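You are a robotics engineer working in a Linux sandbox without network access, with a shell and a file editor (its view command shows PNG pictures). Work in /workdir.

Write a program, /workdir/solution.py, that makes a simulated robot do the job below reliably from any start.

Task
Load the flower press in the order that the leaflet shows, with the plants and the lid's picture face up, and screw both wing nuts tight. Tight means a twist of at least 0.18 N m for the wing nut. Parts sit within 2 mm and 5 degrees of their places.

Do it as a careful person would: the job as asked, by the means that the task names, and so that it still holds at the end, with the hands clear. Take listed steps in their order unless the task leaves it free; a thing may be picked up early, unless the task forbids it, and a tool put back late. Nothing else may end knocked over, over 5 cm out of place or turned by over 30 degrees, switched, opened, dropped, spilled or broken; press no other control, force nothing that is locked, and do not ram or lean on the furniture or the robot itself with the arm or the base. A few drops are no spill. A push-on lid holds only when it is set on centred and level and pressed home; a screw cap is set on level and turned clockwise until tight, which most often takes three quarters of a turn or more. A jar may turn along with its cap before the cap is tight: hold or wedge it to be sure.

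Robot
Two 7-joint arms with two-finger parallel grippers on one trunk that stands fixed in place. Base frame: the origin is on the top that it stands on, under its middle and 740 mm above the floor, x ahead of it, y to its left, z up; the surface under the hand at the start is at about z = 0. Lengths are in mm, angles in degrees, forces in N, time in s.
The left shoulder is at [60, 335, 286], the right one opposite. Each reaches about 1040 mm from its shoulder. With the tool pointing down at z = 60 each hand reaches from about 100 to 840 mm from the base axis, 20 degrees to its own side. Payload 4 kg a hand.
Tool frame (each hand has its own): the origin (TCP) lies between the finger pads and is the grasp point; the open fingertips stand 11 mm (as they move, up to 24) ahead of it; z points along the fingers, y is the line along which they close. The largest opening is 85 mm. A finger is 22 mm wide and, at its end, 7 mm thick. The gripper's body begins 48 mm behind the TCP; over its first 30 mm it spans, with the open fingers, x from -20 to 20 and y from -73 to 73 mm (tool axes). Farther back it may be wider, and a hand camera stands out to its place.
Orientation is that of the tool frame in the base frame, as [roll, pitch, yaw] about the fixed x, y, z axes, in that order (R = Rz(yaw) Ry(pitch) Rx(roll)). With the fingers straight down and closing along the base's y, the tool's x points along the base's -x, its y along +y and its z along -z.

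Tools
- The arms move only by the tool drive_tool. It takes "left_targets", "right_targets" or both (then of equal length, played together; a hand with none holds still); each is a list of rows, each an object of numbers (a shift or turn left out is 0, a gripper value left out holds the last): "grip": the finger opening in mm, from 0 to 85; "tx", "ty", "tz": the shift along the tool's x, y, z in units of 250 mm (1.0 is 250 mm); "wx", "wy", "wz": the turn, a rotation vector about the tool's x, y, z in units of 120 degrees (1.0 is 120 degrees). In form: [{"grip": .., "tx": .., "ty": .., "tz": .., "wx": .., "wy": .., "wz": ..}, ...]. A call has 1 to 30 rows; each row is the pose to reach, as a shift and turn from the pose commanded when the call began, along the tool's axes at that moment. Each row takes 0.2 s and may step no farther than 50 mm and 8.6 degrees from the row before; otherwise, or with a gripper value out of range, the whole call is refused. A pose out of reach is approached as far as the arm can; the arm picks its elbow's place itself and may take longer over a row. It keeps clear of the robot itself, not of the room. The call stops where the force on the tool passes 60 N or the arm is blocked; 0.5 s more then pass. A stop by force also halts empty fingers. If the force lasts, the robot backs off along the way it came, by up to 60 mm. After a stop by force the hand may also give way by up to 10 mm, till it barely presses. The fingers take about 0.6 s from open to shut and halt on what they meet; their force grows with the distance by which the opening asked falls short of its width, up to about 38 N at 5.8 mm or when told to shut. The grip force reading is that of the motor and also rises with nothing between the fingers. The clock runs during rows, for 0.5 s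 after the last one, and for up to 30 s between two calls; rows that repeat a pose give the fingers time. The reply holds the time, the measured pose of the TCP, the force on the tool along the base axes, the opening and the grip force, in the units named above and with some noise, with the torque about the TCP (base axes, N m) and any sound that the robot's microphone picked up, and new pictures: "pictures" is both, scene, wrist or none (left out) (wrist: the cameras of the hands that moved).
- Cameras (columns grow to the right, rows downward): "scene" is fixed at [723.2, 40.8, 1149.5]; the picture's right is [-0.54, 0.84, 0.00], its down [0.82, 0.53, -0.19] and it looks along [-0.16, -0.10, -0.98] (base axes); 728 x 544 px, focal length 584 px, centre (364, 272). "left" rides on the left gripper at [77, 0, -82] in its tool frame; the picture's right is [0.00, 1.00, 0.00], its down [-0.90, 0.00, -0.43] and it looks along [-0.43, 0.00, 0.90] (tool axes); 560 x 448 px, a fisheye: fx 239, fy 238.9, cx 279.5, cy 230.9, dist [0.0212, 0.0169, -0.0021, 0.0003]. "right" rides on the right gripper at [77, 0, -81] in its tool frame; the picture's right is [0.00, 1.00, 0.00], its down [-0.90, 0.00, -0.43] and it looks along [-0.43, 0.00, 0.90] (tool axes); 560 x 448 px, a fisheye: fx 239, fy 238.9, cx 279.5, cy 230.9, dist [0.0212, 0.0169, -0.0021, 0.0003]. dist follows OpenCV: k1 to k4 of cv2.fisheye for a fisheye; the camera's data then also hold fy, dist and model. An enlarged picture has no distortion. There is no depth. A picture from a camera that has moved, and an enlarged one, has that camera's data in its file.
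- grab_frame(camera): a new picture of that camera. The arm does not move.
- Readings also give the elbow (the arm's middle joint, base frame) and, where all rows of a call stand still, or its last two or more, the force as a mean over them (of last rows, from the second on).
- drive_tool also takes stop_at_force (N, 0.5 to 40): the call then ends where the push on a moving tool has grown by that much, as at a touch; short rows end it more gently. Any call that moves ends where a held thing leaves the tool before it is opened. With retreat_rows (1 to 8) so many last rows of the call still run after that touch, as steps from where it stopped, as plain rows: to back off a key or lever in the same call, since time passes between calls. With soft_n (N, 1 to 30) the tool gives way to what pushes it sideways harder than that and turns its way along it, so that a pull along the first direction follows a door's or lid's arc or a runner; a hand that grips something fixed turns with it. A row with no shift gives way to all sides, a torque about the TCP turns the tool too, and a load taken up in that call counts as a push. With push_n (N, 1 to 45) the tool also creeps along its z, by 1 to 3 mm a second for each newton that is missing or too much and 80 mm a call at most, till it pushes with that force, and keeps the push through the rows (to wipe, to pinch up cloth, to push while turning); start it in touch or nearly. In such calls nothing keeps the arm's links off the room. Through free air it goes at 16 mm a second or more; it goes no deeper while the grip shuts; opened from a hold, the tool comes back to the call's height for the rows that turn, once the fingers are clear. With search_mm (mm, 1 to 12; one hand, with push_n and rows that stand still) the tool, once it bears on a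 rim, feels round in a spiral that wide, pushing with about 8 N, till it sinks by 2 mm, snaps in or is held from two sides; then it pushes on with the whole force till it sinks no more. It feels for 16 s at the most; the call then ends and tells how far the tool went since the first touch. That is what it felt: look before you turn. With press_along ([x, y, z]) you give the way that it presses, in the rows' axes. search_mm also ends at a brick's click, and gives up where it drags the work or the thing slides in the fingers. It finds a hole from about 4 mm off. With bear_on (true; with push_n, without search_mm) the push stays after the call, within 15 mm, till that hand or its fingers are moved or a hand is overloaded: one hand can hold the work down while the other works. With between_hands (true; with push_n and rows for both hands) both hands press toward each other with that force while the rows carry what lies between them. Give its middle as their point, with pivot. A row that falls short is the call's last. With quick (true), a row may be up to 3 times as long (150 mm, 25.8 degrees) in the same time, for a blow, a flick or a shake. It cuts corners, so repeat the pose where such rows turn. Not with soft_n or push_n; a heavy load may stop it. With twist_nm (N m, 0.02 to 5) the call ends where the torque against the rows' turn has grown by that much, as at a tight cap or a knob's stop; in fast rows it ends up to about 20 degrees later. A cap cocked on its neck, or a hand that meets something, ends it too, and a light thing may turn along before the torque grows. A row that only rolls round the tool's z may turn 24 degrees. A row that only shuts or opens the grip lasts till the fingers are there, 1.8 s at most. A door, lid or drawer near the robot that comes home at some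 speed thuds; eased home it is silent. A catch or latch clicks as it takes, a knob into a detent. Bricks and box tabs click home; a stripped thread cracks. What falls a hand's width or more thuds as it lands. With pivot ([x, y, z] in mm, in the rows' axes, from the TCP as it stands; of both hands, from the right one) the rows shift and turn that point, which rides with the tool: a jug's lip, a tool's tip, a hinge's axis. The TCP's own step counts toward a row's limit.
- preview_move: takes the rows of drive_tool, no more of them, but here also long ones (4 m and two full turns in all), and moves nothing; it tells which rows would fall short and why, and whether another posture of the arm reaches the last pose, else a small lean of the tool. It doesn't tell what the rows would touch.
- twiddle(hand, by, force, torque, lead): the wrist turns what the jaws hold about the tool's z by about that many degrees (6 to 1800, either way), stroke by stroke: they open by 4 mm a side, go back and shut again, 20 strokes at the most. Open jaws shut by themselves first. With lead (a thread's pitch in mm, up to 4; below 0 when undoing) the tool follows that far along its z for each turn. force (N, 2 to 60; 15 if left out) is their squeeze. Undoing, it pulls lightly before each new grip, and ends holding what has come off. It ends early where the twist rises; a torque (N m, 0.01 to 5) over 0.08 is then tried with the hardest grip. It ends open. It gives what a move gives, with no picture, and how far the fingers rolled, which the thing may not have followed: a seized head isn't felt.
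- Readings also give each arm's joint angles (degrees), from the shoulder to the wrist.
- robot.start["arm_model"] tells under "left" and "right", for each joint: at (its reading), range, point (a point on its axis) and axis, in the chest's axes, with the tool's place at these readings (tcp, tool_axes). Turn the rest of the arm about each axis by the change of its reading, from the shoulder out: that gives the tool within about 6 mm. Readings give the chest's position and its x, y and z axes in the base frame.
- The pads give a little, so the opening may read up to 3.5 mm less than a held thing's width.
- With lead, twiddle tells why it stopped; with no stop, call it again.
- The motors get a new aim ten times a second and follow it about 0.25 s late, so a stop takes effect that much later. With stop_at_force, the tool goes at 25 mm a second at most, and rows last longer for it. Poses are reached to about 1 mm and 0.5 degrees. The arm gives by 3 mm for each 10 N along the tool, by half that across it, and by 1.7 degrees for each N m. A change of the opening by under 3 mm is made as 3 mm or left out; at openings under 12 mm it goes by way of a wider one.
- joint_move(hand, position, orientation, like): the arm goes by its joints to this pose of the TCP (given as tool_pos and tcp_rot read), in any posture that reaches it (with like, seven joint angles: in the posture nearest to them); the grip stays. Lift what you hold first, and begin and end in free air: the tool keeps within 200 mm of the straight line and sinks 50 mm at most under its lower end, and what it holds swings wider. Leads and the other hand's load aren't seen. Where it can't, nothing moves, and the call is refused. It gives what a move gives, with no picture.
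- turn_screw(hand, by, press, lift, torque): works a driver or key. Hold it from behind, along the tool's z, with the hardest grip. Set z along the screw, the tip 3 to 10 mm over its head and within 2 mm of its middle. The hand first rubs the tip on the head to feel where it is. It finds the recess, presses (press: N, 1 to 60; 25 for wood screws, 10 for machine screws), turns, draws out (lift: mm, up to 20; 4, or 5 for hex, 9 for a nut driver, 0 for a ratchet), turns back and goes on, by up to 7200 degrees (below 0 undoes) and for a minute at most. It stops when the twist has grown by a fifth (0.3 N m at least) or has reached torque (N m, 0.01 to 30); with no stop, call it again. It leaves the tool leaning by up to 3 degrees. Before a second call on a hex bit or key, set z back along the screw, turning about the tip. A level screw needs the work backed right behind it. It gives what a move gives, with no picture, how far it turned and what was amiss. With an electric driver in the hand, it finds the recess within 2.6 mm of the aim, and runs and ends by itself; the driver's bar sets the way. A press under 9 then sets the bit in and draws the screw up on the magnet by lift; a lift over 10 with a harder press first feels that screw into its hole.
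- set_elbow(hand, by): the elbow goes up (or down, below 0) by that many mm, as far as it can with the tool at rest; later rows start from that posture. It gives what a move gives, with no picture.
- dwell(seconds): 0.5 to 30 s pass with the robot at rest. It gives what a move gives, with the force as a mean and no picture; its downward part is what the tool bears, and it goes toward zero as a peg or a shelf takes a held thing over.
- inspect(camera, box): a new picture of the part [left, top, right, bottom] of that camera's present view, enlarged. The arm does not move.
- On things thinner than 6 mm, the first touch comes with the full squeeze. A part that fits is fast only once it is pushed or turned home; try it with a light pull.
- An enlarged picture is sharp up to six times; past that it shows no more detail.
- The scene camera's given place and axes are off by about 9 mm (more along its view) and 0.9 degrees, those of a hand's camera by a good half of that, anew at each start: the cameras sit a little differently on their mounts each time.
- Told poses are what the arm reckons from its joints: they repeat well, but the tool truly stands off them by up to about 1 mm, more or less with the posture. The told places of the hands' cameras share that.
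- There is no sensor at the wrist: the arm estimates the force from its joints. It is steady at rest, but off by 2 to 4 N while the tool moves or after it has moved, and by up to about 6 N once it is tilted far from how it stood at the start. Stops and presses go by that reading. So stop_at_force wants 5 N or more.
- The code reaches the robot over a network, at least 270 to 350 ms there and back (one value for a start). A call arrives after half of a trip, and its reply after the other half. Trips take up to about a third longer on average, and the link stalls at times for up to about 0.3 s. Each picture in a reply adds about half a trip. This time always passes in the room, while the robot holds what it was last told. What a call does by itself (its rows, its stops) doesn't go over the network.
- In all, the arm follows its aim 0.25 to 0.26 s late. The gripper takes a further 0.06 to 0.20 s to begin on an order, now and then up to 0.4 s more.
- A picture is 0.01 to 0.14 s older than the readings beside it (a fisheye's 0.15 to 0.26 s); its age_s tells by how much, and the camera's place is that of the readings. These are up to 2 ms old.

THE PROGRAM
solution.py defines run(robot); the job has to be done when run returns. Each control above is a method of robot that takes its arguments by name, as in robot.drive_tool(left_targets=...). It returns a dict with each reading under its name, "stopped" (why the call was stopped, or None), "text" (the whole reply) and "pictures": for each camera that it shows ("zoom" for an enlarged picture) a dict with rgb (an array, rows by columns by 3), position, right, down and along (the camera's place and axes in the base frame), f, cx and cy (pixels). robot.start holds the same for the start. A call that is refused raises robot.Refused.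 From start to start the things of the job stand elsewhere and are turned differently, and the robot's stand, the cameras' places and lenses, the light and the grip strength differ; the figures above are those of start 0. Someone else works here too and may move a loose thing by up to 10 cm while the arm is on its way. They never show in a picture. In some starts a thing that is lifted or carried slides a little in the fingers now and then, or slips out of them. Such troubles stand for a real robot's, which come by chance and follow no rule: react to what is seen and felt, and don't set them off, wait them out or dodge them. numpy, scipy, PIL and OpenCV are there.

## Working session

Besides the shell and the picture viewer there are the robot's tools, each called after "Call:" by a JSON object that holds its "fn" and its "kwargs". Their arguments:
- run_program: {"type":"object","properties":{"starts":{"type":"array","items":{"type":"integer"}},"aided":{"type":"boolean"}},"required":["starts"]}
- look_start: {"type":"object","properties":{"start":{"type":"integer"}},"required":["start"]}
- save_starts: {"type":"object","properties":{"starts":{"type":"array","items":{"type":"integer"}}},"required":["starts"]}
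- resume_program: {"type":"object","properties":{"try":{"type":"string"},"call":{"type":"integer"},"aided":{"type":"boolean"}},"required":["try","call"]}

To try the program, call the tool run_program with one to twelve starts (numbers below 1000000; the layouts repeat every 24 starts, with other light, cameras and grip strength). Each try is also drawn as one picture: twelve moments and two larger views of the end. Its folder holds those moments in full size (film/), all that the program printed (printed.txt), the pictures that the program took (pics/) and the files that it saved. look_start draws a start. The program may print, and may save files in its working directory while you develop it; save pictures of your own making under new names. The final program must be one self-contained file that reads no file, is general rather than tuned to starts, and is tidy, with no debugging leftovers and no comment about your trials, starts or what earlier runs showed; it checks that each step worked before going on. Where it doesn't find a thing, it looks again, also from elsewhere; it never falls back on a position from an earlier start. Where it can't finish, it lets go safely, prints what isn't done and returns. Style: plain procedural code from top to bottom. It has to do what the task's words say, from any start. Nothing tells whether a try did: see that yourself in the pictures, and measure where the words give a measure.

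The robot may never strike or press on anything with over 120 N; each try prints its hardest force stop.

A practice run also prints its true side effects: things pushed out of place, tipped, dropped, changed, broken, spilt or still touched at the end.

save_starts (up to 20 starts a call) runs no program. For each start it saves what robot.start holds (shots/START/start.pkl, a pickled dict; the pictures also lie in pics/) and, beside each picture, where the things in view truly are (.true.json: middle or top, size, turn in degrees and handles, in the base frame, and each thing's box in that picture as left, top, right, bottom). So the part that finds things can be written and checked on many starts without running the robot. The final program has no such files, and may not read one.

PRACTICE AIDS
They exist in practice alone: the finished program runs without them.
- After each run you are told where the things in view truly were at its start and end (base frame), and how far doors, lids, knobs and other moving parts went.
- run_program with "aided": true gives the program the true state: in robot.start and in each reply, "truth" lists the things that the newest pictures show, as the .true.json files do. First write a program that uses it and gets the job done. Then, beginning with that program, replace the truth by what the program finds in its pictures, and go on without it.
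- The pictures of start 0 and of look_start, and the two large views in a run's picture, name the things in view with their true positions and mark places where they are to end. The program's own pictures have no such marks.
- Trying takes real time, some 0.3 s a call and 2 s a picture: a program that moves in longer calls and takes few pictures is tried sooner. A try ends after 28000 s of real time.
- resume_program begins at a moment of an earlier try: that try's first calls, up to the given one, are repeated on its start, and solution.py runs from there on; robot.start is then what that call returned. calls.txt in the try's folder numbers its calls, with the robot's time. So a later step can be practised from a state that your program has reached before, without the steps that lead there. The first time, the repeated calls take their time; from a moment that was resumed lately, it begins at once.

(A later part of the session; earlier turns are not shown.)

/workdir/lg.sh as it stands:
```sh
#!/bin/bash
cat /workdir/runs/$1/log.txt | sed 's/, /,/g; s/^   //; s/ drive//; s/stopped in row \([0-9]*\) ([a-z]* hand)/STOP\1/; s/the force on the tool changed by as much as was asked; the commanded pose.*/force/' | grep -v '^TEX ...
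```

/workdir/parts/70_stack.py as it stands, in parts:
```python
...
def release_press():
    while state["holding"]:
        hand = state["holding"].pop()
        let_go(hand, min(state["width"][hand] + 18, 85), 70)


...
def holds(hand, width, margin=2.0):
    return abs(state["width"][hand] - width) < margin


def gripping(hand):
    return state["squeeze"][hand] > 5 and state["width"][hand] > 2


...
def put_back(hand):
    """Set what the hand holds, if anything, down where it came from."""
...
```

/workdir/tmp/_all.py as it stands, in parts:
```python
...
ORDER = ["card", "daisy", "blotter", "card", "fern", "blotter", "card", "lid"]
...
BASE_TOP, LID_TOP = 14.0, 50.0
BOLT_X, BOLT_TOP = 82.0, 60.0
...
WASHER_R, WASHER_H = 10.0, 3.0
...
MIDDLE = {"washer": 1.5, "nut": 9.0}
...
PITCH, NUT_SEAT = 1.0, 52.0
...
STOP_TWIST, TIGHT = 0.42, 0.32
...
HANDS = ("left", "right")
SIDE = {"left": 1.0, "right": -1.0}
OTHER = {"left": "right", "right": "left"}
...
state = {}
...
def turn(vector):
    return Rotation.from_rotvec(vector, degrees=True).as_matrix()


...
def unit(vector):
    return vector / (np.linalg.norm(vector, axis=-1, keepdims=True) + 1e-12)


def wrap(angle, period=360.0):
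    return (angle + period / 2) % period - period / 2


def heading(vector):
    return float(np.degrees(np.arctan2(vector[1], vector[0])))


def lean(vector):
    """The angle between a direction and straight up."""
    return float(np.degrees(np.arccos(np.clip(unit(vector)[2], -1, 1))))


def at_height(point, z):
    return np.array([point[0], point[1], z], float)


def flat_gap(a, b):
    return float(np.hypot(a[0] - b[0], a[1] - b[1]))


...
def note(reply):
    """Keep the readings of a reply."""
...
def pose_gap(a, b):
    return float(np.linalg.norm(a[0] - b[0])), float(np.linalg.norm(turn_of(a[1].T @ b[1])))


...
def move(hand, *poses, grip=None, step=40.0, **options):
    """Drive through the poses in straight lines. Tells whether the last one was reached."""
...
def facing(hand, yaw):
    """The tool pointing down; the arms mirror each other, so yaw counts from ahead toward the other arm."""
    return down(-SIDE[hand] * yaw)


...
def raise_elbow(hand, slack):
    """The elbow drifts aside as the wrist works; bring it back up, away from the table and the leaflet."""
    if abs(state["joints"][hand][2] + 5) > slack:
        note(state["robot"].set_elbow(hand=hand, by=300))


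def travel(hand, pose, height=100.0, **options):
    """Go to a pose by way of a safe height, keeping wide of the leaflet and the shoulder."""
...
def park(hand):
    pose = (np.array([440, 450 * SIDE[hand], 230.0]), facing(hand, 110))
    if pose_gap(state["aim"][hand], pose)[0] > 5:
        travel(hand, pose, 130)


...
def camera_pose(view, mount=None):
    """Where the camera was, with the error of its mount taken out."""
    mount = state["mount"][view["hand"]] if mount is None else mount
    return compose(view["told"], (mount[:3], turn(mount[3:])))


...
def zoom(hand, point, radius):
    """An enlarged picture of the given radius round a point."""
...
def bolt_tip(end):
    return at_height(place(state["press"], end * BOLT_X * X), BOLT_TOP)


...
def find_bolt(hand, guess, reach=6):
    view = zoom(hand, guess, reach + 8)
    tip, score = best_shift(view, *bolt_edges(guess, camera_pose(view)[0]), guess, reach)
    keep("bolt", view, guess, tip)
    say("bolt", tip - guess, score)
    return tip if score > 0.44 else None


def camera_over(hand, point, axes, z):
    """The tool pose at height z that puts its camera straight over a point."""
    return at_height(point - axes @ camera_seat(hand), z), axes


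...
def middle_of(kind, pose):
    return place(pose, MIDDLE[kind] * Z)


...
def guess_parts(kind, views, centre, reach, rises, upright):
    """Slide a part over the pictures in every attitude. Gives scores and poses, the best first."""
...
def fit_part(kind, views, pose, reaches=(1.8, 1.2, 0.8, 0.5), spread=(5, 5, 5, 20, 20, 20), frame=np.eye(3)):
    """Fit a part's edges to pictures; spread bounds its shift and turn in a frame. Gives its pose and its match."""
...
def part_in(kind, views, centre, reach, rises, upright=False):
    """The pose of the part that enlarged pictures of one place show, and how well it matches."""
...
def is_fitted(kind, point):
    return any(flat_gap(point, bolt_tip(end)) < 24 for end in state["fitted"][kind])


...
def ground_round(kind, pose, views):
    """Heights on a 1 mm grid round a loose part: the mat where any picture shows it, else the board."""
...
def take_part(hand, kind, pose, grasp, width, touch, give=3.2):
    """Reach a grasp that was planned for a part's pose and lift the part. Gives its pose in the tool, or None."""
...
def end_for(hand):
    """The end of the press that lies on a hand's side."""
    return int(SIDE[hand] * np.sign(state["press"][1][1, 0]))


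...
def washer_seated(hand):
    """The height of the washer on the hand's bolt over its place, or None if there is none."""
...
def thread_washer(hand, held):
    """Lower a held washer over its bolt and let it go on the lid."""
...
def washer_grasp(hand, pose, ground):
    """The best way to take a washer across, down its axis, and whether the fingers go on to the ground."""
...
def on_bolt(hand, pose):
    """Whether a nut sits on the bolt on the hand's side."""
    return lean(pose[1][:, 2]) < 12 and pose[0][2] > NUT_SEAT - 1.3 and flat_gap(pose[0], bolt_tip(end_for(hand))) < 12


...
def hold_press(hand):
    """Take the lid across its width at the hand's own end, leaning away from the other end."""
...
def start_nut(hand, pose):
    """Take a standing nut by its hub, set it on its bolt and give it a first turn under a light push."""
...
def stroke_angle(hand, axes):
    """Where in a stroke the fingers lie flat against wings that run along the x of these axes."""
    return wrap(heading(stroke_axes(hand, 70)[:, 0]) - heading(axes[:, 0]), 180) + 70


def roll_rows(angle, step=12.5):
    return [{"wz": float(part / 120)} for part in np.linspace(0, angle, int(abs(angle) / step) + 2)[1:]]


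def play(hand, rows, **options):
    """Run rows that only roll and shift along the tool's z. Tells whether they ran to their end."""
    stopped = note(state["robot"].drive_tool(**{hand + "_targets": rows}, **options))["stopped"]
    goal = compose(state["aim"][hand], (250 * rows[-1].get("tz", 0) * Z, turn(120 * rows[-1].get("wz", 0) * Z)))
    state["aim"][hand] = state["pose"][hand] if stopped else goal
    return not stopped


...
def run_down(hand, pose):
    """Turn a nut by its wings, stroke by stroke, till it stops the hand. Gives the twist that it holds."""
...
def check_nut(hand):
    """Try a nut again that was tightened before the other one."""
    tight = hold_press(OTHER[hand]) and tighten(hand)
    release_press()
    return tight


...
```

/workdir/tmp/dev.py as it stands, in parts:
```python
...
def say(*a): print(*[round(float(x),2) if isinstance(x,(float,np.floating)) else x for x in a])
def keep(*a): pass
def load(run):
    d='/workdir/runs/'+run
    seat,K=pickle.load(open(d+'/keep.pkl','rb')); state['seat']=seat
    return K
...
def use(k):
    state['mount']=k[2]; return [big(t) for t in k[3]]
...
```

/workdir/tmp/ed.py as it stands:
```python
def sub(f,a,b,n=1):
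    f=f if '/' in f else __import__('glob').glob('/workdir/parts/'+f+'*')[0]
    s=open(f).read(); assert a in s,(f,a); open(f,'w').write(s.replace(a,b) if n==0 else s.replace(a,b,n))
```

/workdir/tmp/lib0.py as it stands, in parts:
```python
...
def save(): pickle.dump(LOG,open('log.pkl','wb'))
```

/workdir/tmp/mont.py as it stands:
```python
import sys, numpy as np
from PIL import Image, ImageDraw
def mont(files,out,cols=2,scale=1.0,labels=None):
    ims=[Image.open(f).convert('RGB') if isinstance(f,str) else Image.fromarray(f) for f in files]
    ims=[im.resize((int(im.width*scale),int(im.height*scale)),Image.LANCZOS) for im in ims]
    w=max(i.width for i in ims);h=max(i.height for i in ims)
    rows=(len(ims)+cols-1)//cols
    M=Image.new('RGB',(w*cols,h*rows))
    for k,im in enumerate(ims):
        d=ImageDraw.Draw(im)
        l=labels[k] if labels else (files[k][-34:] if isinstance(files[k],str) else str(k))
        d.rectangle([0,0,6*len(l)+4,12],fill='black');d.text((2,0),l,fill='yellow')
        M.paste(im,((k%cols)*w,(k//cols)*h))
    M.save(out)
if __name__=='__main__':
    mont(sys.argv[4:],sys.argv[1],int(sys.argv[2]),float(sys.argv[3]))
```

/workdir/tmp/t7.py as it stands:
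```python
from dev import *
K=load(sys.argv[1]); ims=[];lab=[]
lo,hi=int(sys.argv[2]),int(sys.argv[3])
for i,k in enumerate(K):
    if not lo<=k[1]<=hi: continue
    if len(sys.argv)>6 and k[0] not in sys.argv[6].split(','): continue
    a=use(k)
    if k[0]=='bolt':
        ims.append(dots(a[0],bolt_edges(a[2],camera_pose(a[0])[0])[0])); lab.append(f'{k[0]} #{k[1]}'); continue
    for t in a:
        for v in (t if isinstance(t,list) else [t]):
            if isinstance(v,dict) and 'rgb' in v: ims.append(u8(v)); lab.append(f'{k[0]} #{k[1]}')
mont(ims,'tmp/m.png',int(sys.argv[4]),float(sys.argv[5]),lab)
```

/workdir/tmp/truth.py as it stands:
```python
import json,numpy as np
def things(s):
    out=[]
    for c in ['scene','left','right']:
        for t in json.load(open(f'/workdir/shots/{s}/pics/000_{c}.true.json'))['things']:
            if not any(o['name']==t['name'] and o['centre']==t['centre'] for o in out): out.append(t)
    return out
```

```bash
cd /workdir/tmp; cat > t31.py <<'E'
from dev import *
K=load('032_start101')
for k in K:
    if k[0]=='on' and k[1] in (501,534):
        views,pose,kind=use(k)
        tip=np.array([500.4,58.0,60.0]) if 0 else pose[0]-({501:np.array([0.36,2.83,-8.22]),534:np.array([1.81,-0.01,-6.95])}[k[1]])
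        G=guess_parts('nut',views,tip+4*Z,8,np.arange(-4.5,4.6,1.5),True)
        print(k[1],tip)
        for s,p in G[:12]:
            f,m=fit_part('nut',views,p)
            say(s,p[0]-tip,heading(p[1][:,0]),'->',f[0]-tip,heading(f[1][:,0]),lean(f[1][:,2]),m)
E
python3 t31.py
```

```text
501 [501.06  57.95  60.  ]
0.53 [ 1.6  0.4 -8. ] 24.0 -> [ 2.08  0.63 -8.51] 22.23 3.0 0.36
0.52 [ 1.   1.6 -8. ] 18.0 -> [ 1.09  1.77 -8.71] 16.38 0.33 0.48
0.5 [ 1.6 -0.8 -8. ] 12.0 -> [ 1.96 -1.36 -8.59] 16.27 0.25 0.44
0.47 [ 1.6 -0.8 -8. ] 30.0 -> [ 1.46 -1.28 -8.79] 29.71 1.79 0.35
0.47 [ 2.2 -0.2 -8. ] 6.0 -> [ 2.59 -0.37 -8.38] 9.5 4.01 0.34
0.43 [ 1.   1.6 -8. ] 36.0 -> [ 0.68  1.1  -7.88] 35.76 2.36 0.32
0.41 [ 1.6  1.  -8. ] 0.0 -> [ 1.23  1.07 -8.01] 5.41 1.45 0.32
0.38 [ 1.   2.2 -9.5] 42.0 -> [ 1.38  2.03 -8.97] 42.16 4.38 0.33
0.37 [ 1.6 -1.4 -9.5] 174.0 -> [ 1.27 -1.5  -9.51] 174.22 1.32 0.3
0.36 [ 1.6 -1.4 -8. ] 168.0 -> [ 1.34 -1.62 -9.11] 171.4 3.06 0.29
0.33 [ 2.2  1.  -8. ] 156.0 -> [ 3.76  0.89 -8.08] 153.17 4.65 0.24
0.33 [ 1.6  2.2 -8. ] 48.0 -> [ 0.32  2.9  -8.23] 44.45 8.46 0.37
534 [500.62  58.23  60.  ]
0.53 [ 1.6 -0.2 -6.5] 18.0 -> [ 1.81 -0.01 -6.95] 15.68 0.29 0.59
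0.52 [ 2.2  0.4 -8. ] 24.0 -> [ 1.81 -0.01 -6.95] 15.69 0.31 0.59
0.51 [ 2.2 -0.8 -8. ] 12.0 -> [ 2.34 -1.64 -8.7 ] 15.91 0.4 0.44
0.48 [ 1.6 -1.4 -8. ] 30.0 -> [ 1.84 -1.76 -8.97] 29.61 2.41 0.35
0.47 [ 2.2 -0.8 -8. ] 6.0 -> [ 2.92 -1.05 -7.55] 7.32 3.5 0.35
0.42 [ 2.2 -0.8 -6.5] 36.0 -> [ 2.25  0.08 -6.94] 35.48 4.04 0.42
0.41 [ 2.2  0.4 -8. ] 0.0 -> [ 3.16  1.31 -8.45] 0.4 3.93 0.32
0.38 [ 1.   1.6 -8. ] 42.0 -> [ 0.86  1.63 -8.41] 41.2 2.07 0.33
0.37 [ 2.2 -1.4 -9.5] 174.0 -> [ 1.98 -1.64 -9.23] 176.76 0.94 0.29
0.36 [ 2.2 -1.4 -8. ] 168.0 -> [ 1.78 -1.79 -9.18] 170.31 1.97 0.28
0.33 [ 2.8 -0.2 -8. ] 162.0 -> [ 4.48  0.51 -8.28] 162.59 9.68 0.24
0.33 [ 0.4 -0.2 -5. ] 78.0 -> [ 0.47  0.34 -5.93] 74.98 4.0 0.29
```

```bash
cd /workdir; cat tmp/ed.py; python3 - <<'E'
import sys; sys.path.insert(0,'/workdir/tmp')
from ed import sub
sub('72',"""    fits, tried = [], []
    for _, pose in guess_parts(kind, views, centre, reach, rises, upright):
        if len(fits) < 5 and all(pose_gap(pose, other)[0] > 4 or pose_gap(pose, other)[1] > 20 for other in tried):""",
"""    fits, tried, apart = [], [], 5 if upright else 20
    for _, pose in guess_parts(kind, views, centre, reach, rises, upright):
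        if len(fits) < 5 and all(pose_gap(pose, other)[0] > 4 or pose_gap(pose, other)[1] > apart for other in tried):""")
sub('80',"8, np.arange(-4.5, 4.6, 1.5), upright=True)","8, np.arange(-4.5, 4.6, 0.75), upright=True)")
E
cd tmp; cat > t32.py <<'E'
from dev import *
import re,time
for run in sys.argv[1:]:
    K=load(run)
    log=open('/workdir/runs/'+run+'/log.txt').read()
    for k in K:
        if k[0]=='on':
            views,pose,kind=use(k)
            m=re.search(r'\[%d \d+s\] on bolt \[([^\]]*)\] (\S+) (\S+) (\S+)'%k[1],log)
            d=np.array(m.group(1).split(),float); tip=pose[0]-d
            t=time.time()
            f,mm=part_in('nut',views,tip+4*Z,8,np.arange(-4.5,4.6,0.75),True)
            if abs(mm-float(m.group(4)))>0.02 or mm<0.5 or np.linalg.norm(f[0]-pose[0])>0.4: say(run,k[1],d,m.group(2),m.group(4),'->',f[0]-tip,heading(f[1][:,0]),lean(f[1][:,2]),mm,time.time()-t)
E
(python3 t32.py 029_start5 032_start10{0,1,2,3,4} > a.txt &  python3 t32.py 032_start10{5,6,7,8,9} 032_start18 029_start{7,8} > b.txt; wait); cat a.txt b.txt
```

```text
def sub(f,a,b,n=1):
    f=f if '/' in f else __import__('glob').glob('/workdir/parts/'+f+'*')[0]
    s=open(f).read(); assert a in s,(f,a); open(f,'w').write(s.replace(a,b) if n==0 else s.replace(a,b,n))
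029_start5 501 [ 1.73 -2.16 -8.84] 34.95 0.39 -> [ 1.05 -0.07 -7.16] 26.72 0.37 0.6 1.56
029_start5 727 [-0.39  0.29 -5.99] 77.75 0.44 -> [ 1.48  1.48 -6.15] 77.37 0.53 0.43 1.75
029_start5 739 [ 0.83 -0.55 -5.35] 76.49 0.45 -> [ 0.9  -0.64 -5.38] 76.34 1.52 0.46 1.71
029_start5 751 [  2.28   2.44 -10.92] 76.77 0.46 -> [  2.27   2.44 -10.91] 76.75 1.1 0.45 1.71
032_start101 501 [ 0.36  2.83 -8.22] 44.46 0.39 -> [ 1.09  1.77 -8.71] 16.38 0.33 0.48 1.7
032_start101 867 [ 4.11 -1.45 -6.52] 70.93 0.23 -> [ 4.1  -1.49 -6.56] 70.61 8.24 0.24 1.65
032_start102 569 [ 3.36  1.23 -8.94] 43.28 0.37 -> [ 5.05 -2.65 -8.03] 61.09 1.25 0.4 1.67
032_start102 788 [ 0.55  1.89 -8.75] 41.12 0.41 -> [ 1.74  0.81 -8.08] 40.75 0.36 0.54 1.68
032_start108 646 [-0.    1.51 -8.48] 12.34 0.5 -> [ 0.49  0.02 -6.88] 12.47 0.39 0.63 1.59
```

```bash
cd /workdir; python3 - <<'E'
import sys; sys.path.insert(0,'/workdir/tmp')
from ed import sub
sub('72',"""        fits += [fit_part(kind, views, (pose[0] + rise * Z, axes), (1.2, 0.8, 0.5)) for rise in (-1.2, 0, 1.2)]
""","""        rays = [unit(camera_pose(view)[0] - pose[0]) for view in views[:2]]
        shifts = [0 * Z] + [distance * ray for ray in rays for distance in (-3, -1.5, 1.5, 3)]
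        fits += [fit_part(kind, views, (pose[0] + shift, axes), (1.2, 0.8, 0.5)) for shift in shifts]
""")
E
cd tmp; (python3 t32.py 029_start5 032_start10{0,1,2,3,4} > a.txt &  python3 t32.py 032_start10{5,6,7,8,9} 032_start18 029_start{7,8} > b.txt; wait); cat a.txt b.txt; cd ..; python3 tmp/t7.py 029_start5 700 760 6 0.45 on; cp tmp/m.png tmp/m1.png; python3 tmp/t7.py 032_start102 560 600 6 0.45 on; python3 -c "
from PIL import Image
a=Image.open('tmp/m1.png');b=Image.open('tmp/m.png');c=Image.new('RGB',(max(a.width,b.width),a.height+b.height));c.paste(a,(0,0));c.paste(b,(0,a.height));c.save('tmp/m.png')"
```

```text
029_start5 501 [ 1.73 -2.16 -8.84] 34.95 0.39 -> [ 1.06 -0.07 -7.16] 26.72 0.37 0.6 2.82
029_start5 727 [-0.39  0.29 -5.99] 77.75 0.44 -> [ 0.65  0.55 -8.09] 77.86 0.52 0.57 2.72
029_start5 739 [ 0.83 -0.55 -5.35] 76.49 0.45 -> [ 1.89  0.24 -7.11] 76.53 0.25 0.59 2.94
029_start5 751 [  2.28   2.44 -10.92] 76.77 0.46 -> [  2.04   2.44 -10.87] 76.58 1.07 0.46 3.01
032_start101 501 [ 0.36  2.83 -8.22] 44.46 0.39 -> [ 1.09  1.77 -8.71] 16.38 0.33 0.48 2.99
032_start101 867 [ 4.11 -1.45 -6.52] 70.93 0.23 -> [ 4.1  -1.49 -6.56] 70.61 8.24 0.24 2.6
032_start101 1164 [ 0.51 -0.32 -7.66] 48.95 0.57 -> [ 0.56 -0.47 -7.25] 48.82 0.09 0.57 2.67
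032_start102 569 [ 3.36  1.23 -8.94] 43.28 0.37 -> [ 4.58 -3.75 -9.99] 61.13 1.62 0.4 2.96
032_start102 788 [ 0.55  1.89 -8.75] 41.12 0.41 -> [ 1.74  0.81 -8.07] 40.77 0.37 0.54 2.97
032_start106 706 [ 1.5  -1.03 -7.85] 70.09 0.58 -> [ 1.6  -0.89 -7.75] 70.13 0.59 0.61 2.76
032_start108 646 [-0.    1.51 -8.48] 12.34 0.5 -> [ 0.5   0.01 -6.88] 12.48 0.4 0.63 2.79
```

View /workdir/tmp/m.png

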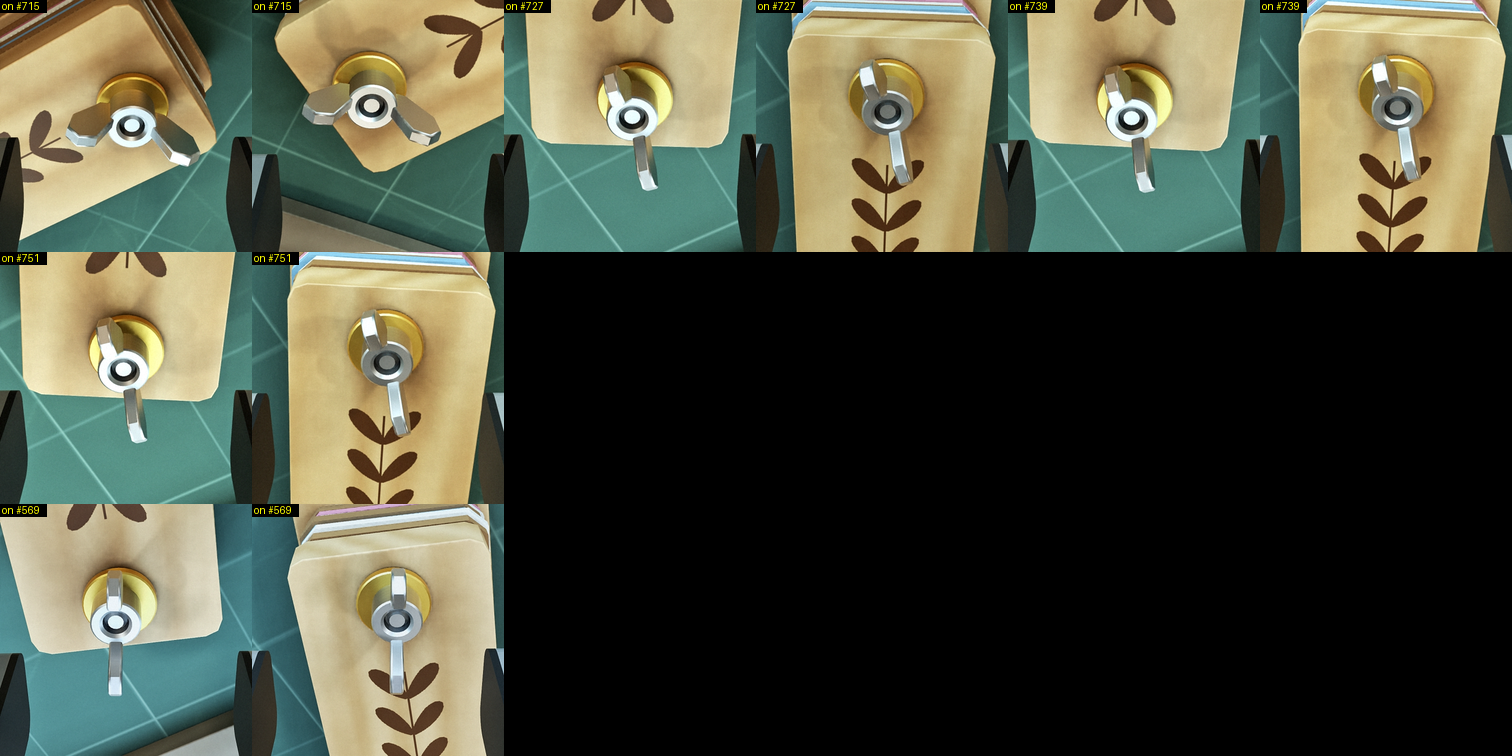

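```bash
cd /workdir; python3 - <<'E'
import sys; sys.path.insert(0,'/workdir/tmp')
from ed import sub
sub('72',"""        rays = [unit(camera_pose(view)[0] - pose[0]) for view in views[:2]]
        shifts = [0 * Z] + [distance * ray for ray in rays for distance in (-3, -1.5, 1.5, 3)]
        fits += [fit_part(kind, views, (pose[0] + shift, axes), (1.2, 0.8, 0.5)) for shift in shifts]
""","""        fits += [fit_part(kind, views, (pose[0] + rise * Z, axes), (1.2, 0.8, 0.5)) for rise in (-1.2, 0, 1.2)]
""")
sub('72',"""def part_in(kind, views, centre, reach, rises, upright=False):""","""def part_in(kind, views, centre, reach, rises):""")
sub('72',"""    fits, tried, apart = [], [], 5 if upright else 20
    for _, pose in guess_parts(kind, views, centre, reach, rises, upright):
        if len(fits) < 5 and all(pose_gap(pose, other)[0] > 4 or pose_gap(pose, other)[1] > apart for other in tried):""",
"""    fits, tried = [], []
    for _, pose in guess_parts(kind, views, centre, reach, rises, False):
        if len(fits) < 5 and all(pose_gap(pose, other)[0] > 4 or pose_gap(pose, other)[1] > 20 for other in tried):""")
sub('80','''def nut_on_bolt(hand):''','''def standing_nut(views, centre):
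    """Find an upright nut in each picture and cross the lines of sight. Gives its pose and the lesser match."""
    fits, weights, aims = [], 0, 0
    for view in views:
        guesses = guess_parts("nut", [view], centre, 12, [0.0], True)[:4]
        fits.append(max((fit_part("nut", [view], pose, spread=(5, 5, 2, 1, 1, 20)) for _, pose in guesses),
                        key=lambda fit: fit[1]))
        middle = middle_of("nut", fits[-1][0])
        ray = unit(middle - camera_pose(view)[0])
        across = np.eye(3) - np.outer(ray, ray)
        weights, aims = weights + across, aims + across @ middle
    (_, match), (clearest, _) = sorted(fits, key=lambda fit: fit[1])
    return (np.linalg.solve(weights, aims) - MIDDLE["nut"] * Z, turn(heading(clearest[1][:, 0]) * Z)), match


def nut_on_bolt(hand):''')
sub('80','''part_in("nut", views, tip + 4 * Z, 8, np.arange(-4.5, 4.6, 0.75), upright=True)''','''standing_nut(views, tip + 4 * Z)''')
E
cd tmp; sed -i "s/f,mm=part_in.*/f,mm=standing_nut(views,tip+4*Z); ALL.append((mm,*(f[0]-tip)))/; s/^import re,time/import re,time; ALL=[]/; s/abs(mm-float(m.group(4)))>0.02 or mm<0.5/mm<0.48/; s/pose\[0\])>0.4/pose[0])>0.6 or abs(wrap(heading(f[1][:,0])-heading(pose[1][:,0]),180))>2/" t32.py; echo "print(np.sort([a[0] for a in ALL])); print(np.sort([a[3] for a in ALL]))" >> t32.py;  (python3 t32.py 029_start5 032_start10{0,1,2,3,4} > a.txt &  python3 t32.py 032_start10{5,6,7,8,9} 032_start18 029_start{7,8} > b.txt; wait); cat a.txt b.txt
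```

```text
029_start5 501 [ 1.73 -2.16 -8.84] 34.95 0.39 -> [ 1.05 -0.02 -7.16] 26.95 0.0 0.55 0.95
029_start5 727 [-0.39  0.29 -5.99] 77.75 0.44 -> [ 0.69  0.9  -7.69] 77.82 0.0 0.56 0.96
029_start5 739 [ 0.83 -0.55 -5.35] 76.49 0.45 -> [ 1.91  0.22 -7.11] 76.6 0.0 0.6 0.91
029_start5 751 [  2.28   2.44 -10.92] 76.77 0.46 -> [ 1.68  0.36 -7.69] 76.52 0.0 0.57 0.99
032_start101 501 [ 0.36  2.83 -8.22] 44.46 0.39 -> [ 1.42  0.23 -6.91] 16.48 0.0 0.53 0.97
032_start101 867 [ 4.11 -1.45 -6.52] 70.93 0.23 -> [ -4.02   1.32 -16.83] 163.14 0.0 0.21 0.99
032_start102 569 [ 3.36  1.23 -8.94] 43.28 0.37 -> [ 3.54 -1.35 -7.56] 61.04 0.0 0.58 1.25
032_start102 788 [ 0.55  1.89 -8.75] 41.12 0.41 -> [ 1.68  0.8  -8.03] 41.1 0.0 0.52 0.95
[0.21 0.51 0.52 0.52 0.52 0.52 0.53 0.53 0.53 0.53 0.53 0.53 0.54 0.54 0.54 0.54 0.55 0.55 0.55 0.55 0.55 0.55 0.55 0.56 0.56 0.56 0.56 0.56 0.56 0.56 0.57 0.57 0.57 0.57 0.57 0.58 0.58 0.58 0.58
 0.58 0.59 0.6  0.6  0.61 0.62 0.63 0.63 0.63 0.65 0.66 0.66 0.66]
[-16.83  -9.02  -8.51  -8.03  -7.99  -7.7   -7.69  -7.69  -7.69  -7.67  -7.64  -7.61  -7.59  -7.57  -7.56  -7.52  -7.37  -7.36  -7.19  -7.16  -7.15  -7.14  -7.11  -7.11  -7.08  -7.04  -7.04  -6.99
  -6.95  -6.91  -6.74  -6.72  -6.47  -6.46  -6.43  -6.37  -6.18  -3.55  -2.19  -2.17  -2.14  -2.    -1.89  -1.83  -1.63  -1.56  -1.43  -1.41  -1.39  -0.79  -0.44  -0.33]
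032_start108 646 [-0.    1.51 -8.48] 12.34 0.5 -> [ 0.47  0.08 -6.87] 12.69 0.0 0.57 0.92
[0.52 0.54 0.55 0.55 0.55 0.55 0.55 0.56 0.56 0.56 0.56 0.56 0.56 0.56 0.56 0.56 0.56 0.57 0.57 0.57 0.57 0.57 0.57 0.58 0.58 0.58 0.58 0.58 0.59 0.59 0.6  0.6  0.6  0.61 0.61 0.61 0.61 0.62 0.62
 0.62 0.63 0.63 0.64 0.65 0.65 0.66 0.66 0.66]
[-8.16 -7.79 -7.64 -7.57 -7.57 -7.51 -7.42 -7.37 -7.34 -7.26 -7.23 -7.21 -7.16 -7.08 -7.07 -7.02 -7.01 -7.   -6.88 -6.87 -6.8  -6.74 -6.7  -6.69 -6.67 -6.66 -6.64 -6.63 -6.57 -6.5  -6.37 -6.07 -2.54
 -2.5  -2.18 -2.16 -2.15 -2.11 -2.11 -2.03 -1.92 -1.91 -1.79 -1.69 -1.68 -1.65 -1.56 -1.46]
```

```bash
cd /workdir; cat mk.sh; cat tmp/e10.py; cat tmp/shim.py; cat parts/74_grasp.py | sed -n 45,112p
```

```text
#!/bin/bash
# mk.sh [experiment.py]: dev build
cd /workdir; cat parts/*.py $1 tmp/shim.py > solution.py; python3 -m pyflakes solution.py 2>/dev/null | head; python3 -c "import ast;ast.parse(open('solution.py').read())"

_begin = begin
def begin(robot):
    class R:
        def __getattr__(s, n): return getattr(robot, n)
    r = R(); r.start = dict(robot.start, pictures={h: robot.grab_frame(camera=h)["pictures"][h] for h in HANDS})
    _begin(r)
def do_job(todo):
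    state["mount"] = {"left": np.array([-3.5196764481100886, -1.5103594703078302, 10.174059697198361, 0.36074316879294205, -0.5603201066390948, 0.23905132920880676]), "right": np.array([-6.157840557049347, -2.0442354491963663, 3.380986357866357, 0.25956160394811373, 0.26921839989210194, 0.07615396076486577])}
    state["press"] = (np.array([445.0, 73.5, 14.0]), turn(109 * Z)); state["stack"] = ORDER[:-1]; state["busy"] = "left"
    say("RESULT", add_plate("lid"))

# ---- dev shim
import pickle, traceback
np.set_printoptions(suppress=True, linewidth=200, precision=2)
_LOG = []
_KEEP = []
def say(*a):
    a = [round(float(x), 2) if isinstance(x, (float, np.floating)) else x for x in a]
    _LOG.append('[%d %.0fs] ' % (_N[0], _N[1]) + ' '.join(str(x) for x in a))
_N = [0, 0.0]
def keep(tag, *things):
    def small(t):
        if isinstance(t, dict) and 'rgb' in t:
            return dict(t, rgb=cv2.imencode('.png', t['rgb'].astype(np.uint8))[1])
        if isinstance(t, list): return [small(u) for u in t]
        return t
    _KEEP.append((tag, _N[0], {h: m.copy() for h, m in state['mount'].items()}, [small(t) for t in things]))
class _Spy:
    def __init__(s, r): s._r = r; s.start = r.start; s.Refused = r.Refused
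    def __getattr__(s, name):
        f = getattr(s._r, name)
        def g(**kw):
            r = f(**kw); _N[0] += 1
            if 'time_s' in r: _N[1] = r['time_s']
            if 'truth' in r: state['truth'] = r['truth']
            if 'left_tool_pos' in r:
                hs = [h for h in HANDS if h + '_targets' in kw or kw.get('hand') == h] or HANDS
                extra = {k: v for k, v in kw.items() if not k.endswith('_targets')}
                for h in hs:
                    _LOG.append('   #%d %s %s %s %s F%s M%s w%s/%s J%s %s %s' % (_N[0], name[:5], h[0], r[h + '_tool_pos'], r[h + '_tcp_rot'], r[h + '_force'], r[h + '_moment'], r[h + '_gripper_width'], r[h + '_finger_force'], [int(round(a)) for a in r[h + '_joint angles']], extra or '', r['stopped'] or ''))
                odd = [l for l in r['text'].split('\n') if not l.startswith(('left_', 'right_', 'chest', 'time_s', 'left joints allow', 'right joints allow'))]
                if odd: _LOG.append('   TEXT ' + ' | '.join(odd))
            return r
        return g
_run = run
def run(robot):
    try:
        _run(_Spy(robot))
    except Exception:
        _LOG.append(traceback.format_exc()); print(traceback.format_exc()[-600:])
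    open('log.txt', 'w').write('\n'.join(_LOG) + '\n')
    pickle.dump((state.get('seat'), _KEEP), open('keep.pkl', 'wb'))
    points = places[:, None] + gripper_points(width) @ axes.T
    clear = np.cumprod((points[..., 2] > height_under(points, ground) + 0.2).all(axis=1)).sum()
    return (places[max(clear - 1, 0)], axes), depths[max(clear - 1, 0)]


def check_part(hand, kind, pose):
    """See a part again from just over it, its height being known. Gives the same pose back if it is hidden."""
    middle = middle_of(kind, pose)
    view = zoom(hand, middle, 30)
    points, tangents = part_edges(kind, view, pose)
    shift = best_shift(view, place(pose, points), tangents @ pose[1].T, middle, 7)[0] - middle
    seen, match = fit_part(kind, [view], (pose[0] + shift, pose[1]), (1.2, 0.8, 0.5), (3, 3, 0.1, 1, 1, 5))
    keep("check", view, seen, kind)
    say("check", kind, seen[0] - pose[0], match)
    return seen if match > 0.4 else pose


def take_part(hand, kind, pose, grasp, width, touch, give=3.2):
    """Reach a grasp that was planned for a part's pose and lift the part. Gives its pose in the tool, or None."""
    travel(hand, backed_off(grasp, 45), 105 if over_lid(pose[0], 130) else 78, grip=width + 8)
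    move(hand, backed_off(grasp, 24), step=15)
    seen = check_part(hand, kind, pose)
    grasp = (grasp[0] + at_height(middle_of(kind, seen) - middle_of(kind, pose), 0), grasp[1])
    reach_down(hand, grasp, touch)
    held = compose(invert(state["pose"][hand]), seen)
    say("reached", local(grasp, state["pose"][hand][0]))
    if pose_gap(grasp, state["pose"][hand])[0] < 9 and width - give < set_grip(hand, 0) < width + 2.5:
        state["taken from"], shut = state["aim"][hand], state["width"][hand]
        move(hand, raised(state["aim"][hand], 14), step=5)
        if holds(hand, shut, 3) or (state["width"][hand] > 8 and gripping(hand)):
            return held[0] - middle_of(kind, held) * Y, held[1]
        # The part has sprung out, and the fingers may have shut on a bolt or a peg instead.
        move(hand, raised(state["taken from"], 3), step=3, stop_at_force=5)
    say("MISSED", state["width"][hand], width)
    set_grip(hand, width + 8)
    state["missed"].append(grasp)
    move(hand, backed_off(state["aim"][hand], 50), step=15)
    return None


def carry_in(hand):
    """Bring a held part from the hand's side of the table to the press, low so that it can't fall far."""
    gate = camera_over(hand, bolt_tip(end_for(hand)), facing(hand, 90), 66)
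    if SIDE[hand] * (state["aim"][hand][0][1] - gate[0][1]) > 0:
        travel(hand, gate, 66, step=30)


def held_part(hand, kind, held):
    """Where a part sits in the fingers now, in the tool's frame, or None if it can't be made out."""
    if not gripping(hand):
        return None
    tool = state["pose"][hand]
    view = zoom(hand, middle_of(kind, compose(tool, held)), 26)
    hinge = middle_of(kind, held)
    reaches = (1.6, 1.0, 0.6, 0.4)
    best, most = fit_part(kind, [view], compose(tool, held), reaches, (1, 1, 0.1, 0.5, 0.5, 8), tool[1])
    say("  firm", most)
    for count, (x, z, pitch) in enumerate(product((0, -3, 3), (0, 3), (0, -14, 14))):
        if count == 1 and most > 0.5:
            break
        guess = compose((hinge + [x, 0, z], turn(pitch * Y)), (held[0] - hinge, held[1]))
        pose, match = fit_part(kind, [view], compose(tool, guess), reaches, (3, 1, 1.5, 4, 15, 8), tool[1])
        if match > most + 0.03:
            best, most = pose, match
    keep("inhand", view, best, kind)
    now = compose(invert(tool), best)
    say("inhand", kind, now[0], now[0] - held[0], turn_of(now[1] @ held[1].T), most)
    return now if most > 0.33 else None
```

```bash
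cd /workdir; cp -r parts tmp/parts_032; python3 - <<'E'
import sys; sys.path.insert(0,'/workdir/tmp')
from ed import sub
# wrist
sub('30','''    if abs(state["joints"][hand][2] + 5) > slack:
        note(state["robot"].set_elbow(hand=hand, by=300))
''','''    # With the wrist straight or bent back, this would swing the wrist over.
    if abs(state["joints"][hand][2] + 5) > slack and state["joints"][hand][5] > 15:
        note(state["robot"].set_elbow(hand=hand, by=300))


def parked(hand):
    return np.array([440, 450 * SIDE[hand], 230.0]), facing(hand, 110)


def right_wrist(hand):
    """A wrist that has swung over to its other posture can't make the turns; bring it back by the joints."""
    if abs(state["joints"][hand][4]) > 125:
        position, axes = parked(hand)
        move(hand, (at_height(state["aim"][hand][0], position[2]), state["aim"][hand][1]))
        note(state["robot"].joint_move(hand=hand, position=position.tolist(), like=PARKED_JOINTS,
                                       orientation=Rotation.from_matrix(axes).as_euler("xyz", degrees=True).tolist()))
        state["aim"][hand] = state["pose"][hand]
''')
sub('30','''    if not gripping(hand):
        raise_elbow(hand, 48)''','''    if not gripping(hand):
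        right_wrist(hand)
        raise_elbow(hand, 48)''')
sub('30','''    pose = (np.array([440, 450 * SIDE[hand], 230.0]), facing(hand, 110))
    if pose_gap(state["aim"][hand], pose)[0] > 5:
        travel(hand, pose, 130)''','''    if pose_gap(state["aim"][hand], parked(hand))[0] > 5:
        travel(hand, parked(hand), 130)''')
sub('30','right_wrist','restore_wrist',0)
sub('10','WRIST_BACK = 310.0\n','WRIST_BACK = 310.0\nPARKED_JOINTS = [-15.0, 17.0, 0.0, 101.0, 0.0, 62.0, 129.0]\n')
# parts
sub('72','''        if match > 0.4:
            return None if is_fitted(kind, pose[0]) else (pose, views)''','''        if match > 0.4 and middle_of(kind, pose)[2] > -1:
            return None if is_fitted(kind, pose[0]) else (pose, views)''')
sub('72','''            travel(hand, camera_over(hand, centre + axes @ [x, y, 0], axes, z), z, grip=85)
            views.append(zoom(hand, centre, 36))
''','''            if travel(hand, camera_over(hand, centre + axes @ [x, y, 0], axes, z), z, grip=85):
                views.append(zoom(hand, centre, 36))
        if len(views) < 2:
            break
''')
sub('76','''    tip = None if held is None else find_bolt(hand, state["tip"], 4)
    if tip is None:
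        return None
    state["tip"] = tip + offset
''','''    if held is None:
        return None
    # Where glare hides the tip from here, the sighting from straight above stands.
    tip = find_bolt(hand, state["tip"], 4)
    state["tip"] = (state["tip"] if tip is None else tip) + offset
''')
sub('76','''    """The height of the washer on the hand's bolt over its place, or None if there is none."""
    tip = find_bolt(hand, bolt_tip(end_for(hand)))
    if tip is None:
        return None
    view''','''    """Whether a washer lies round the bolt on the hand's side."""
    tip = bolt_tip(end_for(hand))
    travel(hand, (at_height(tip, 105), facing(hand, 90)), 105, grip=45)
    tip = find_bolt(hand, tip)
    if tip is None:
        return False
    view''')
sub('76','''    return pose[0][2] - LID_TOP if match > 0.38 and flat_gap(pose[0], tip) < 2 else None''','''    return match > 0.38 and flat_gap(pose[0], tip) < 2''')
sub('76','''        near = pose[0]
        if flat_gap(pose[0], bolt_tip(end_for(hand))) > 4:
            grasp, touch = washer_grasp(hand, pose, ground_round("washer", pose, views))
            held = take_part(hand, "washer", pose, grasp, 2 * WASHER_R, touch)
            if held is None:
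                continue
            if not thread_washer(hand, held):
                put_back(hand)
            near = state["pose"][hand][0]
        if flat_gap(near, bolt_tip(end_for(hand))) < 30:
            travel(hand, (at_height(bolt_tip(end_for(hand)), 105), facing(hand, 90)), 105, grip=45)
            if washer_seated(hand) is not None:
                return True
    return False''','''        near = pose[0]
        if flat_gap(near, bolt_tip(end_for(hand))) < 4 and near[2] < BOLT_TOP - 3:
            return True
        grasp, touch = washer_grasp(hand, pose, ground_round("washer", pose, views))
        held = take_part(hand, "washer", pose, grasp, 2 * WASHER_R, touch)
        if held is not None:
            if thread_washer(hand, held) and washer_seated(hand):
                return True
            put_back(hand)
            near = state["pose"][hand][0]
    return False''')
# nuts
sub('80','''Gives the twist that it holds."""
    angle, height = stroke_angle(hand, pose[1]), pose[0][2]''','''Gives the twist that it holds and its turn."""
    angle, height, turned = stroke_angle(hand, pose[1]), pose[0][2], 0.0''')
sub('80','''        if play(hand, roll_rows(180 - angle, 12.5 if height > NUT_SEAT + 2.5 else 7.5), twist_nm=STOP_TWIST):
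''','''        start = heading(state["pose"][hand][1][:, 0])
        free = play(hand, roll_rows(180 - angle, 12.5 if height > NUT_SEAT + 2.5 else 7.5), twist_nm=STOP_TWIST)
        turned += wrap(start - heading(state["pose"][hand][1][:, 0]) - 90) + 90
        if free:
''')
sub('80','''            if torque > TIGHT:
                return torque
''','''            if torque > TIGHT:
                return torque, turned
''')
sub('80','''    return 0.0


def tighten(hand):
    """Run the nut down its bolt till it is tight, and see that it sits on the washer."""
    torque = 0.0
    for _ in range(4):
        pose = nut_on_bolt(hand)
        if pose is None:
            return False
        if torque > TIGHT and pose[0][2] < NUT_SEAT + 2.3:
            return True
        torque = run_down(hand, pose)
    return False
''','''    return 0.0, turned


def tighten(hand):
    """Run the nut down its bolt till it is tight, and see that it sits on the washer. Gives its turn, or None."""
    torque, total = 0.0, 0.0
    for _ in range(4):
        pose = nut_on_bolt(hand)
        if pose is None:
            return None
        if torque > TIGHT and pose[0][2] < NUT_SEAT + 2.6:
            return total
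        torque, turned = run_down(hand, pose)
        total += turned
    return None
''')
sub('80','''        tight = hold_press(OTHER[hand]) and (on_bolt(hand, pose) or start_nut(hand, pose)) and tighten(hand)
''','''        started = hold_press(OTHER[hand]) and (on_bolt(hand, pose) or start_nut(hand, pose))
        tight = started and tighten(hand) is not None
''')
sub('80','''def check_nut(hand):
    """Try a nut again that was tightened before the other one."""
    tight = hold_press(OTHER[hand]) and tighten(hand)
    release_press()
    return tight
''','''def retighten_nuts():
    """The stack settles under the nuts, so try them in turn till neither gives any more."""
    firm = 0
    for hand in 5 * HANDS:
        turned = tighten(hand) if hold_press(OTHER[hand]) else None
        say("RETRY", hand, turned)
        release_press()
        firm = firm + 1 if turned is not None and turned < 25 else 0
        if firm == 2:
            return True
    return False
''')
sub('90','check_nut(HANDS[0])','retighten_nuts()')
sub('90','"last check of the left nut"','"last check of the nuts"')
E
grep -n "def put_back" -A22 parts/70_stack.py; python3 - <<'E'
import pickle
seat,K=pickle.load(open('/workdir/runs/032_start101/keep.pkl','rb'))
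print({h:[round(float(x),3) for x in m] for h,m in K[-1][2].items()})
E
sed -n '500,507p' runs/032_start101/calls.txt | cut -c1-100
```

```text
247:def put_back(hand):
248-    """Set what the hand holds, if anything, down where it came from."""
249-    if gripping(hand):
250-        opening = state["width"][hand] + 9
251-        if travel(hand, raised(state["taken from"], 15), 100):
252-            move(hand, state["taken from"], step=3, stop_at_force=6)
253-        let_go(hand, opening, 60)
254-
255-
256-def measure_held(hand, held, kind, closely):
257-    """Where a plate sits in the fingers now, in the tool's frame, or None if it can't be made out."""
258-    view = look(hand)
259-    tool = tool_pose(view)
260-    best, support = fit_plate([view], compose(tool, held), kind, (5, 3, 1.5, 0.8))
261-    if support < 0.7:
262-        for pitch in (0, -5, 5, -10, 10, -17, 17):
263-            for shift in (0, -10, 10):
264-                guess = compose(tool, compose((held[0] + shift * X, turn(pitch * Y)), (np.zeros(3), held[1])))
265-                pose, share = fit_plate([view], guess, kind, (8, 4, 2, 0.8))
266-                if share > support and abs(local(tool, pose[0])[1]) < 4:
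267-                    best, support = pose, share
268-    views = [view]
269-    if closely and support > 0.5:
{'left': [4.271, -2.476, 9.614, 0.203, -0.444, -0.284], 'right': [-4.998, -4.839, -5.948, -0.484, 0.36, -0.236]}
500 849.7 s drive_tool
501 850.0 s inspect
502 853.0 s drive_tool
503 855.0 s drive_tool
504 860.0 s set_elbow
505 864.5 s drive_tool
506 866.5 s set_elbow
507 871.0 s drive_tool
```

```bash
cd /workdir; cat > tmp/e11.py <<'E'

_begin = begin
def begin(robot):
    class R:
        def __getattr__(s, n): return getattr(robot, n)
    r = R(); r.start = dict(robot.start, pictures={h: robot.grab_frame(camera=h)["pictures"][h] for h in HANDS})
    _begin(r)
def do_job(todo):
    state["mount"] = {'left': np.array([4.271, -2.476, 9.614, 0.203, -0.444, -0.284]), 'right': np.array([-4.998, -4.839, -5.948, -0.484, 0.36, -0.236])}
    state["press"] = (np.array([459.0, -12.0, 14.0]), turn(59.2 * Z)); state["stack"] = list(ORDER); state["fitted"]["washer"] = [1, -1]
    park("left")
    for hand in ("right", "left", "right"):
        say("RESULT", hold_press(hand))
        release_press()
E
./mk.sh tmp/e11.py
```

```text
(no output)
```

Call:
{"fn": "resume_program", "kwargs": {"try": "032_start101", "call": 505}}

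```text
start 101: the program ran to its end; ended at 943 s after 31 calls; force stops 0; side effects: none; picture: runs/033_start101/film.png
truly, at the start (base frame, mm): flower press base middle [460.0, -13.0, 30.0], turned 59.0 degrees; corrugated card middle [473.0, -270.0, 20.0], turned 94.0 degrees; daisy sheet middle [637.0, -260.0, 20.0], turned 94.0 degrees; blotter middle [391.0, -275.0, 20.0], turned 94.0 degrees; corrugated card middle [632.0, 272.0, 20.0], turned 91.0 degrees; fern sheet middle [468.0, 269.0, 20.0], turned 91.0 degrees; blotter middle [550.0, 270.0, 20.0], turned 91.0 degrees; corrugated card middle [555.0, -265.0, 20.0], turned 94.0 degrees; press lid middle [318.0, 299.0, 18.0], turned -13.0 degrees; brass washer middle [607.0, -395.0, 20.0], turned 94.0 degrees; brass washer middle [591.0, 404.0, 20.0], turned 91.0 degrees; wing nut middle [569.0, -421.0, 16.0], turned 76.0 degrees; wing nut middle [497.0, 417.0, 15.0], turned 93.0 degrees; daisy sheet board middle [516.0, -295.0, 11.0], turned 94.0 degrees; fern sheet board middle [508.0, 296.0, 11.0], turned 91.0 degrees; flower press leaflet middle [212.0, 14.0, 133.0], turned 96.0 degrees
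truly, at the end (base frame, mm): flower press base middle [459.0, -12.0, 30.0], turned 59.0 degrees; corrugated card middle [459.0, -11.0, 16.0], turned 59.0 degrees; daisy sheet middle [459.0, -11.0, 19.0], turned 59.0 degrees; corrugated card middle [459.0, -11.0, 36.0], turned 59.0 degrees; blotter middle [459.0, -12.0, 32.0], turned 58.0 degrees; press lid middle [459.0, -11.0, 44.0], turned -121.0 degrees; brass washer middle [417.0, -82.0, 51.0], turned 98.0 degrees; brass washer middle [501.0, 58.0, 51.0], turned 91.0 degrees; wing nut middle [568.0, -425.0, 14.0], turned 73.0 degrees; wing nut middle [502.0, 59.0, 62.0], turned -163.0 degrees; fern sheet board middle [509.0, 297.0, 11.0], turned 91.0 degrees; daisy sheet board middle [516.0, -295.0, 11.0], turned 94.0 degrees
Not done: card, daisy, blotter, card, fern, blotter, card, lid, left washer, right washer, left nut, right nut, last check of the nuts.
```

```bash
cd /workdir; ./lg.sh 033_start101 400 | sed 's/F\[[^]]*\] M\[[^]]*\]//' | grep -v "row 1$" | cut -c1-150
```

```text
#3 set_e l [501.2,58.0,107.4] [179.9,0.1,62.2]  w44.7/0.0 J[44,41,20,88,-16,54,-80] {'hand': 'left','by': 300} 
#4 l [466.9,272.0,184.7] [-179.7,0.0,-31.7]  w44.7/0.1 J[8,22,-1,104,1,54,23]  
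#5 l [438.4,449.7,229.7] [179.9,0.0,-109.9]  w44.7/0.1 J[-28,17,-13,101,4,62,123]  
#6 r [437.8,-450.1,230.7] [-179.9,-0.4,109.8]  w72.3/0.1 J[-3,17,20,102,173,-62,-46]  
#7 joint r [440.4,-449.3,229.9] [179.9,0.2,110.1]  w72.3/0.0 J[-17,17,1,102,0,61,128] {'hand': 'right','position': [440.0,-450.0,230.0],'like': [-15.0
#8 r [423.0,-72.3,125.7] [-180.0,-0.1,59.0]  w72.3/0.1 J[37,30,3,102,-2,47,26]  
[9 892s]   press? [459.29 -10.7   50.78] 1.0 0.09
#10 r [414.9,-84.4,82.6] [-179.8,-37.9,58.7]  w72.3/0.0 J[-17,45,-49,138,-17,-22,62]  
#11 r [414.4,-84.2,57.4] [-179.8,-37.8,58.7]  w72.3/0.1 J[-15,50,-47,139,-14,-27,63] {'stop_at_force': 8} 
#12 r [414.4,-84.2,57.7] [-179.8,-37.9,58.8]  w54.1/43.8 J[-15,50,-47,139,-14,-27,63]  
[12 900s] RESULT True
#13 r [414.4,-84.2,57.7] [-179.8,-37.9,58.8]  w72.3/0.0 J[-15,50,-47,139,-14,-27,63]  
#14 r [414.5,-84.7,128.0] [-179.8,-37.8,58.7]  w72.3/0.1 J[-20,35,-52,136,-18,-12,59]  
#15 r [439.8,-451.5,230.8] [-179.8,-0.3,109.8]  w72.3/0.1 J[-52,24,-48,100,19,65,109]  
#16 l [494.5,47.5,124.7] [-179.8,0.3,-121.2]  w72.0/0.2 J[22,40,-19,86,15,56,76]  
[17 910s]   press? [458.54 -11.63  49.45] 0.94 0.15
[17 910s]   press? [484.21  30.52  49.57] 0.45 0.76
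#18 l [501.9,60.8,81.2] [179.7,-37.8,-120.8]  w72.0/0.0 J[-8,58,-37,83,-7,56,109]  
#19 l [501.9,60.6,56.6] [179.8,-37.7,-120.8]  w72.0/0.1 J[-8,60,-36,83,-6,54,110] {'stop_at_force': 8} 
#20 l [502.1,60.6,56.9] [180.0,-37.7,-121.0]  w54.1/43.4 J[-8,60,-36,83,-6,54,110]  
[20 918s] RESULT True
#21 l [502.1,60.6,56.9] [180.0,-37.7,-121.0]  w72.3/0.2 J[-8,60,-36,83,-6,54,110]  
#22 l [502.1,60.7,126.9] [-179.9,-37.7,-121.0]  w72.3/0.0 J[-9,54,-38,82,-8,61,107]  
#23 l [438.1,450.3,230.4] [180.0,0.2,-110.1]  w72.3/0.0 J[-37,19,-26,101,9,62,118]  
#24 r [421.9,-71.3,125.6] [-179.7,0.0,58.7]  w72.3/0.0 J[16,34,-28,101,20,50,5]  
[25 928s]   press? [458.69 -10.63  50.64] 1.0 0.08
#26 r [414.9,-84.1,82.7] [-179.6,-38.2,58.9]  w72.3/0.1 J[-5,38,-30,139,21,-22,22]  
#27 r [414.2,-84.3,58.0] [-179.6,-38.1,58.8]  w72.3/0.1 J[-2,42,-26,139,20,-28,25] {'stop_at_force': 8} 
#28 r [414.9,-84.4,58.3] [-179.6,-38.1,59.0]  w54.1/43.5 J[-2,42,-26,139,20,-28,25]  
[28 935s] RESULT True
#29 r [414.9,-84.4,58.3] [-179.6,-38.1,59.0]  w72.3/0.0 J[-2,42,-26,139,20,-28,25]  
#30 r [415.7,-84.7,128.3] [-179.8,-38.1,59.0]  w72.3/0.1 J[-14,31,-41,136,24,-12,16]  
#31 r [439.4,-450.6,230.4] [-180.0,-0.3,109.7]  w72.3/0.0 J[-66,43,-84,100,43,78,84]  
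[31 942s] END ['card','daisy','blotter','card','fern','blotter','card','lid','left washer','right washer','left nut','right nut','last check of the nu
```

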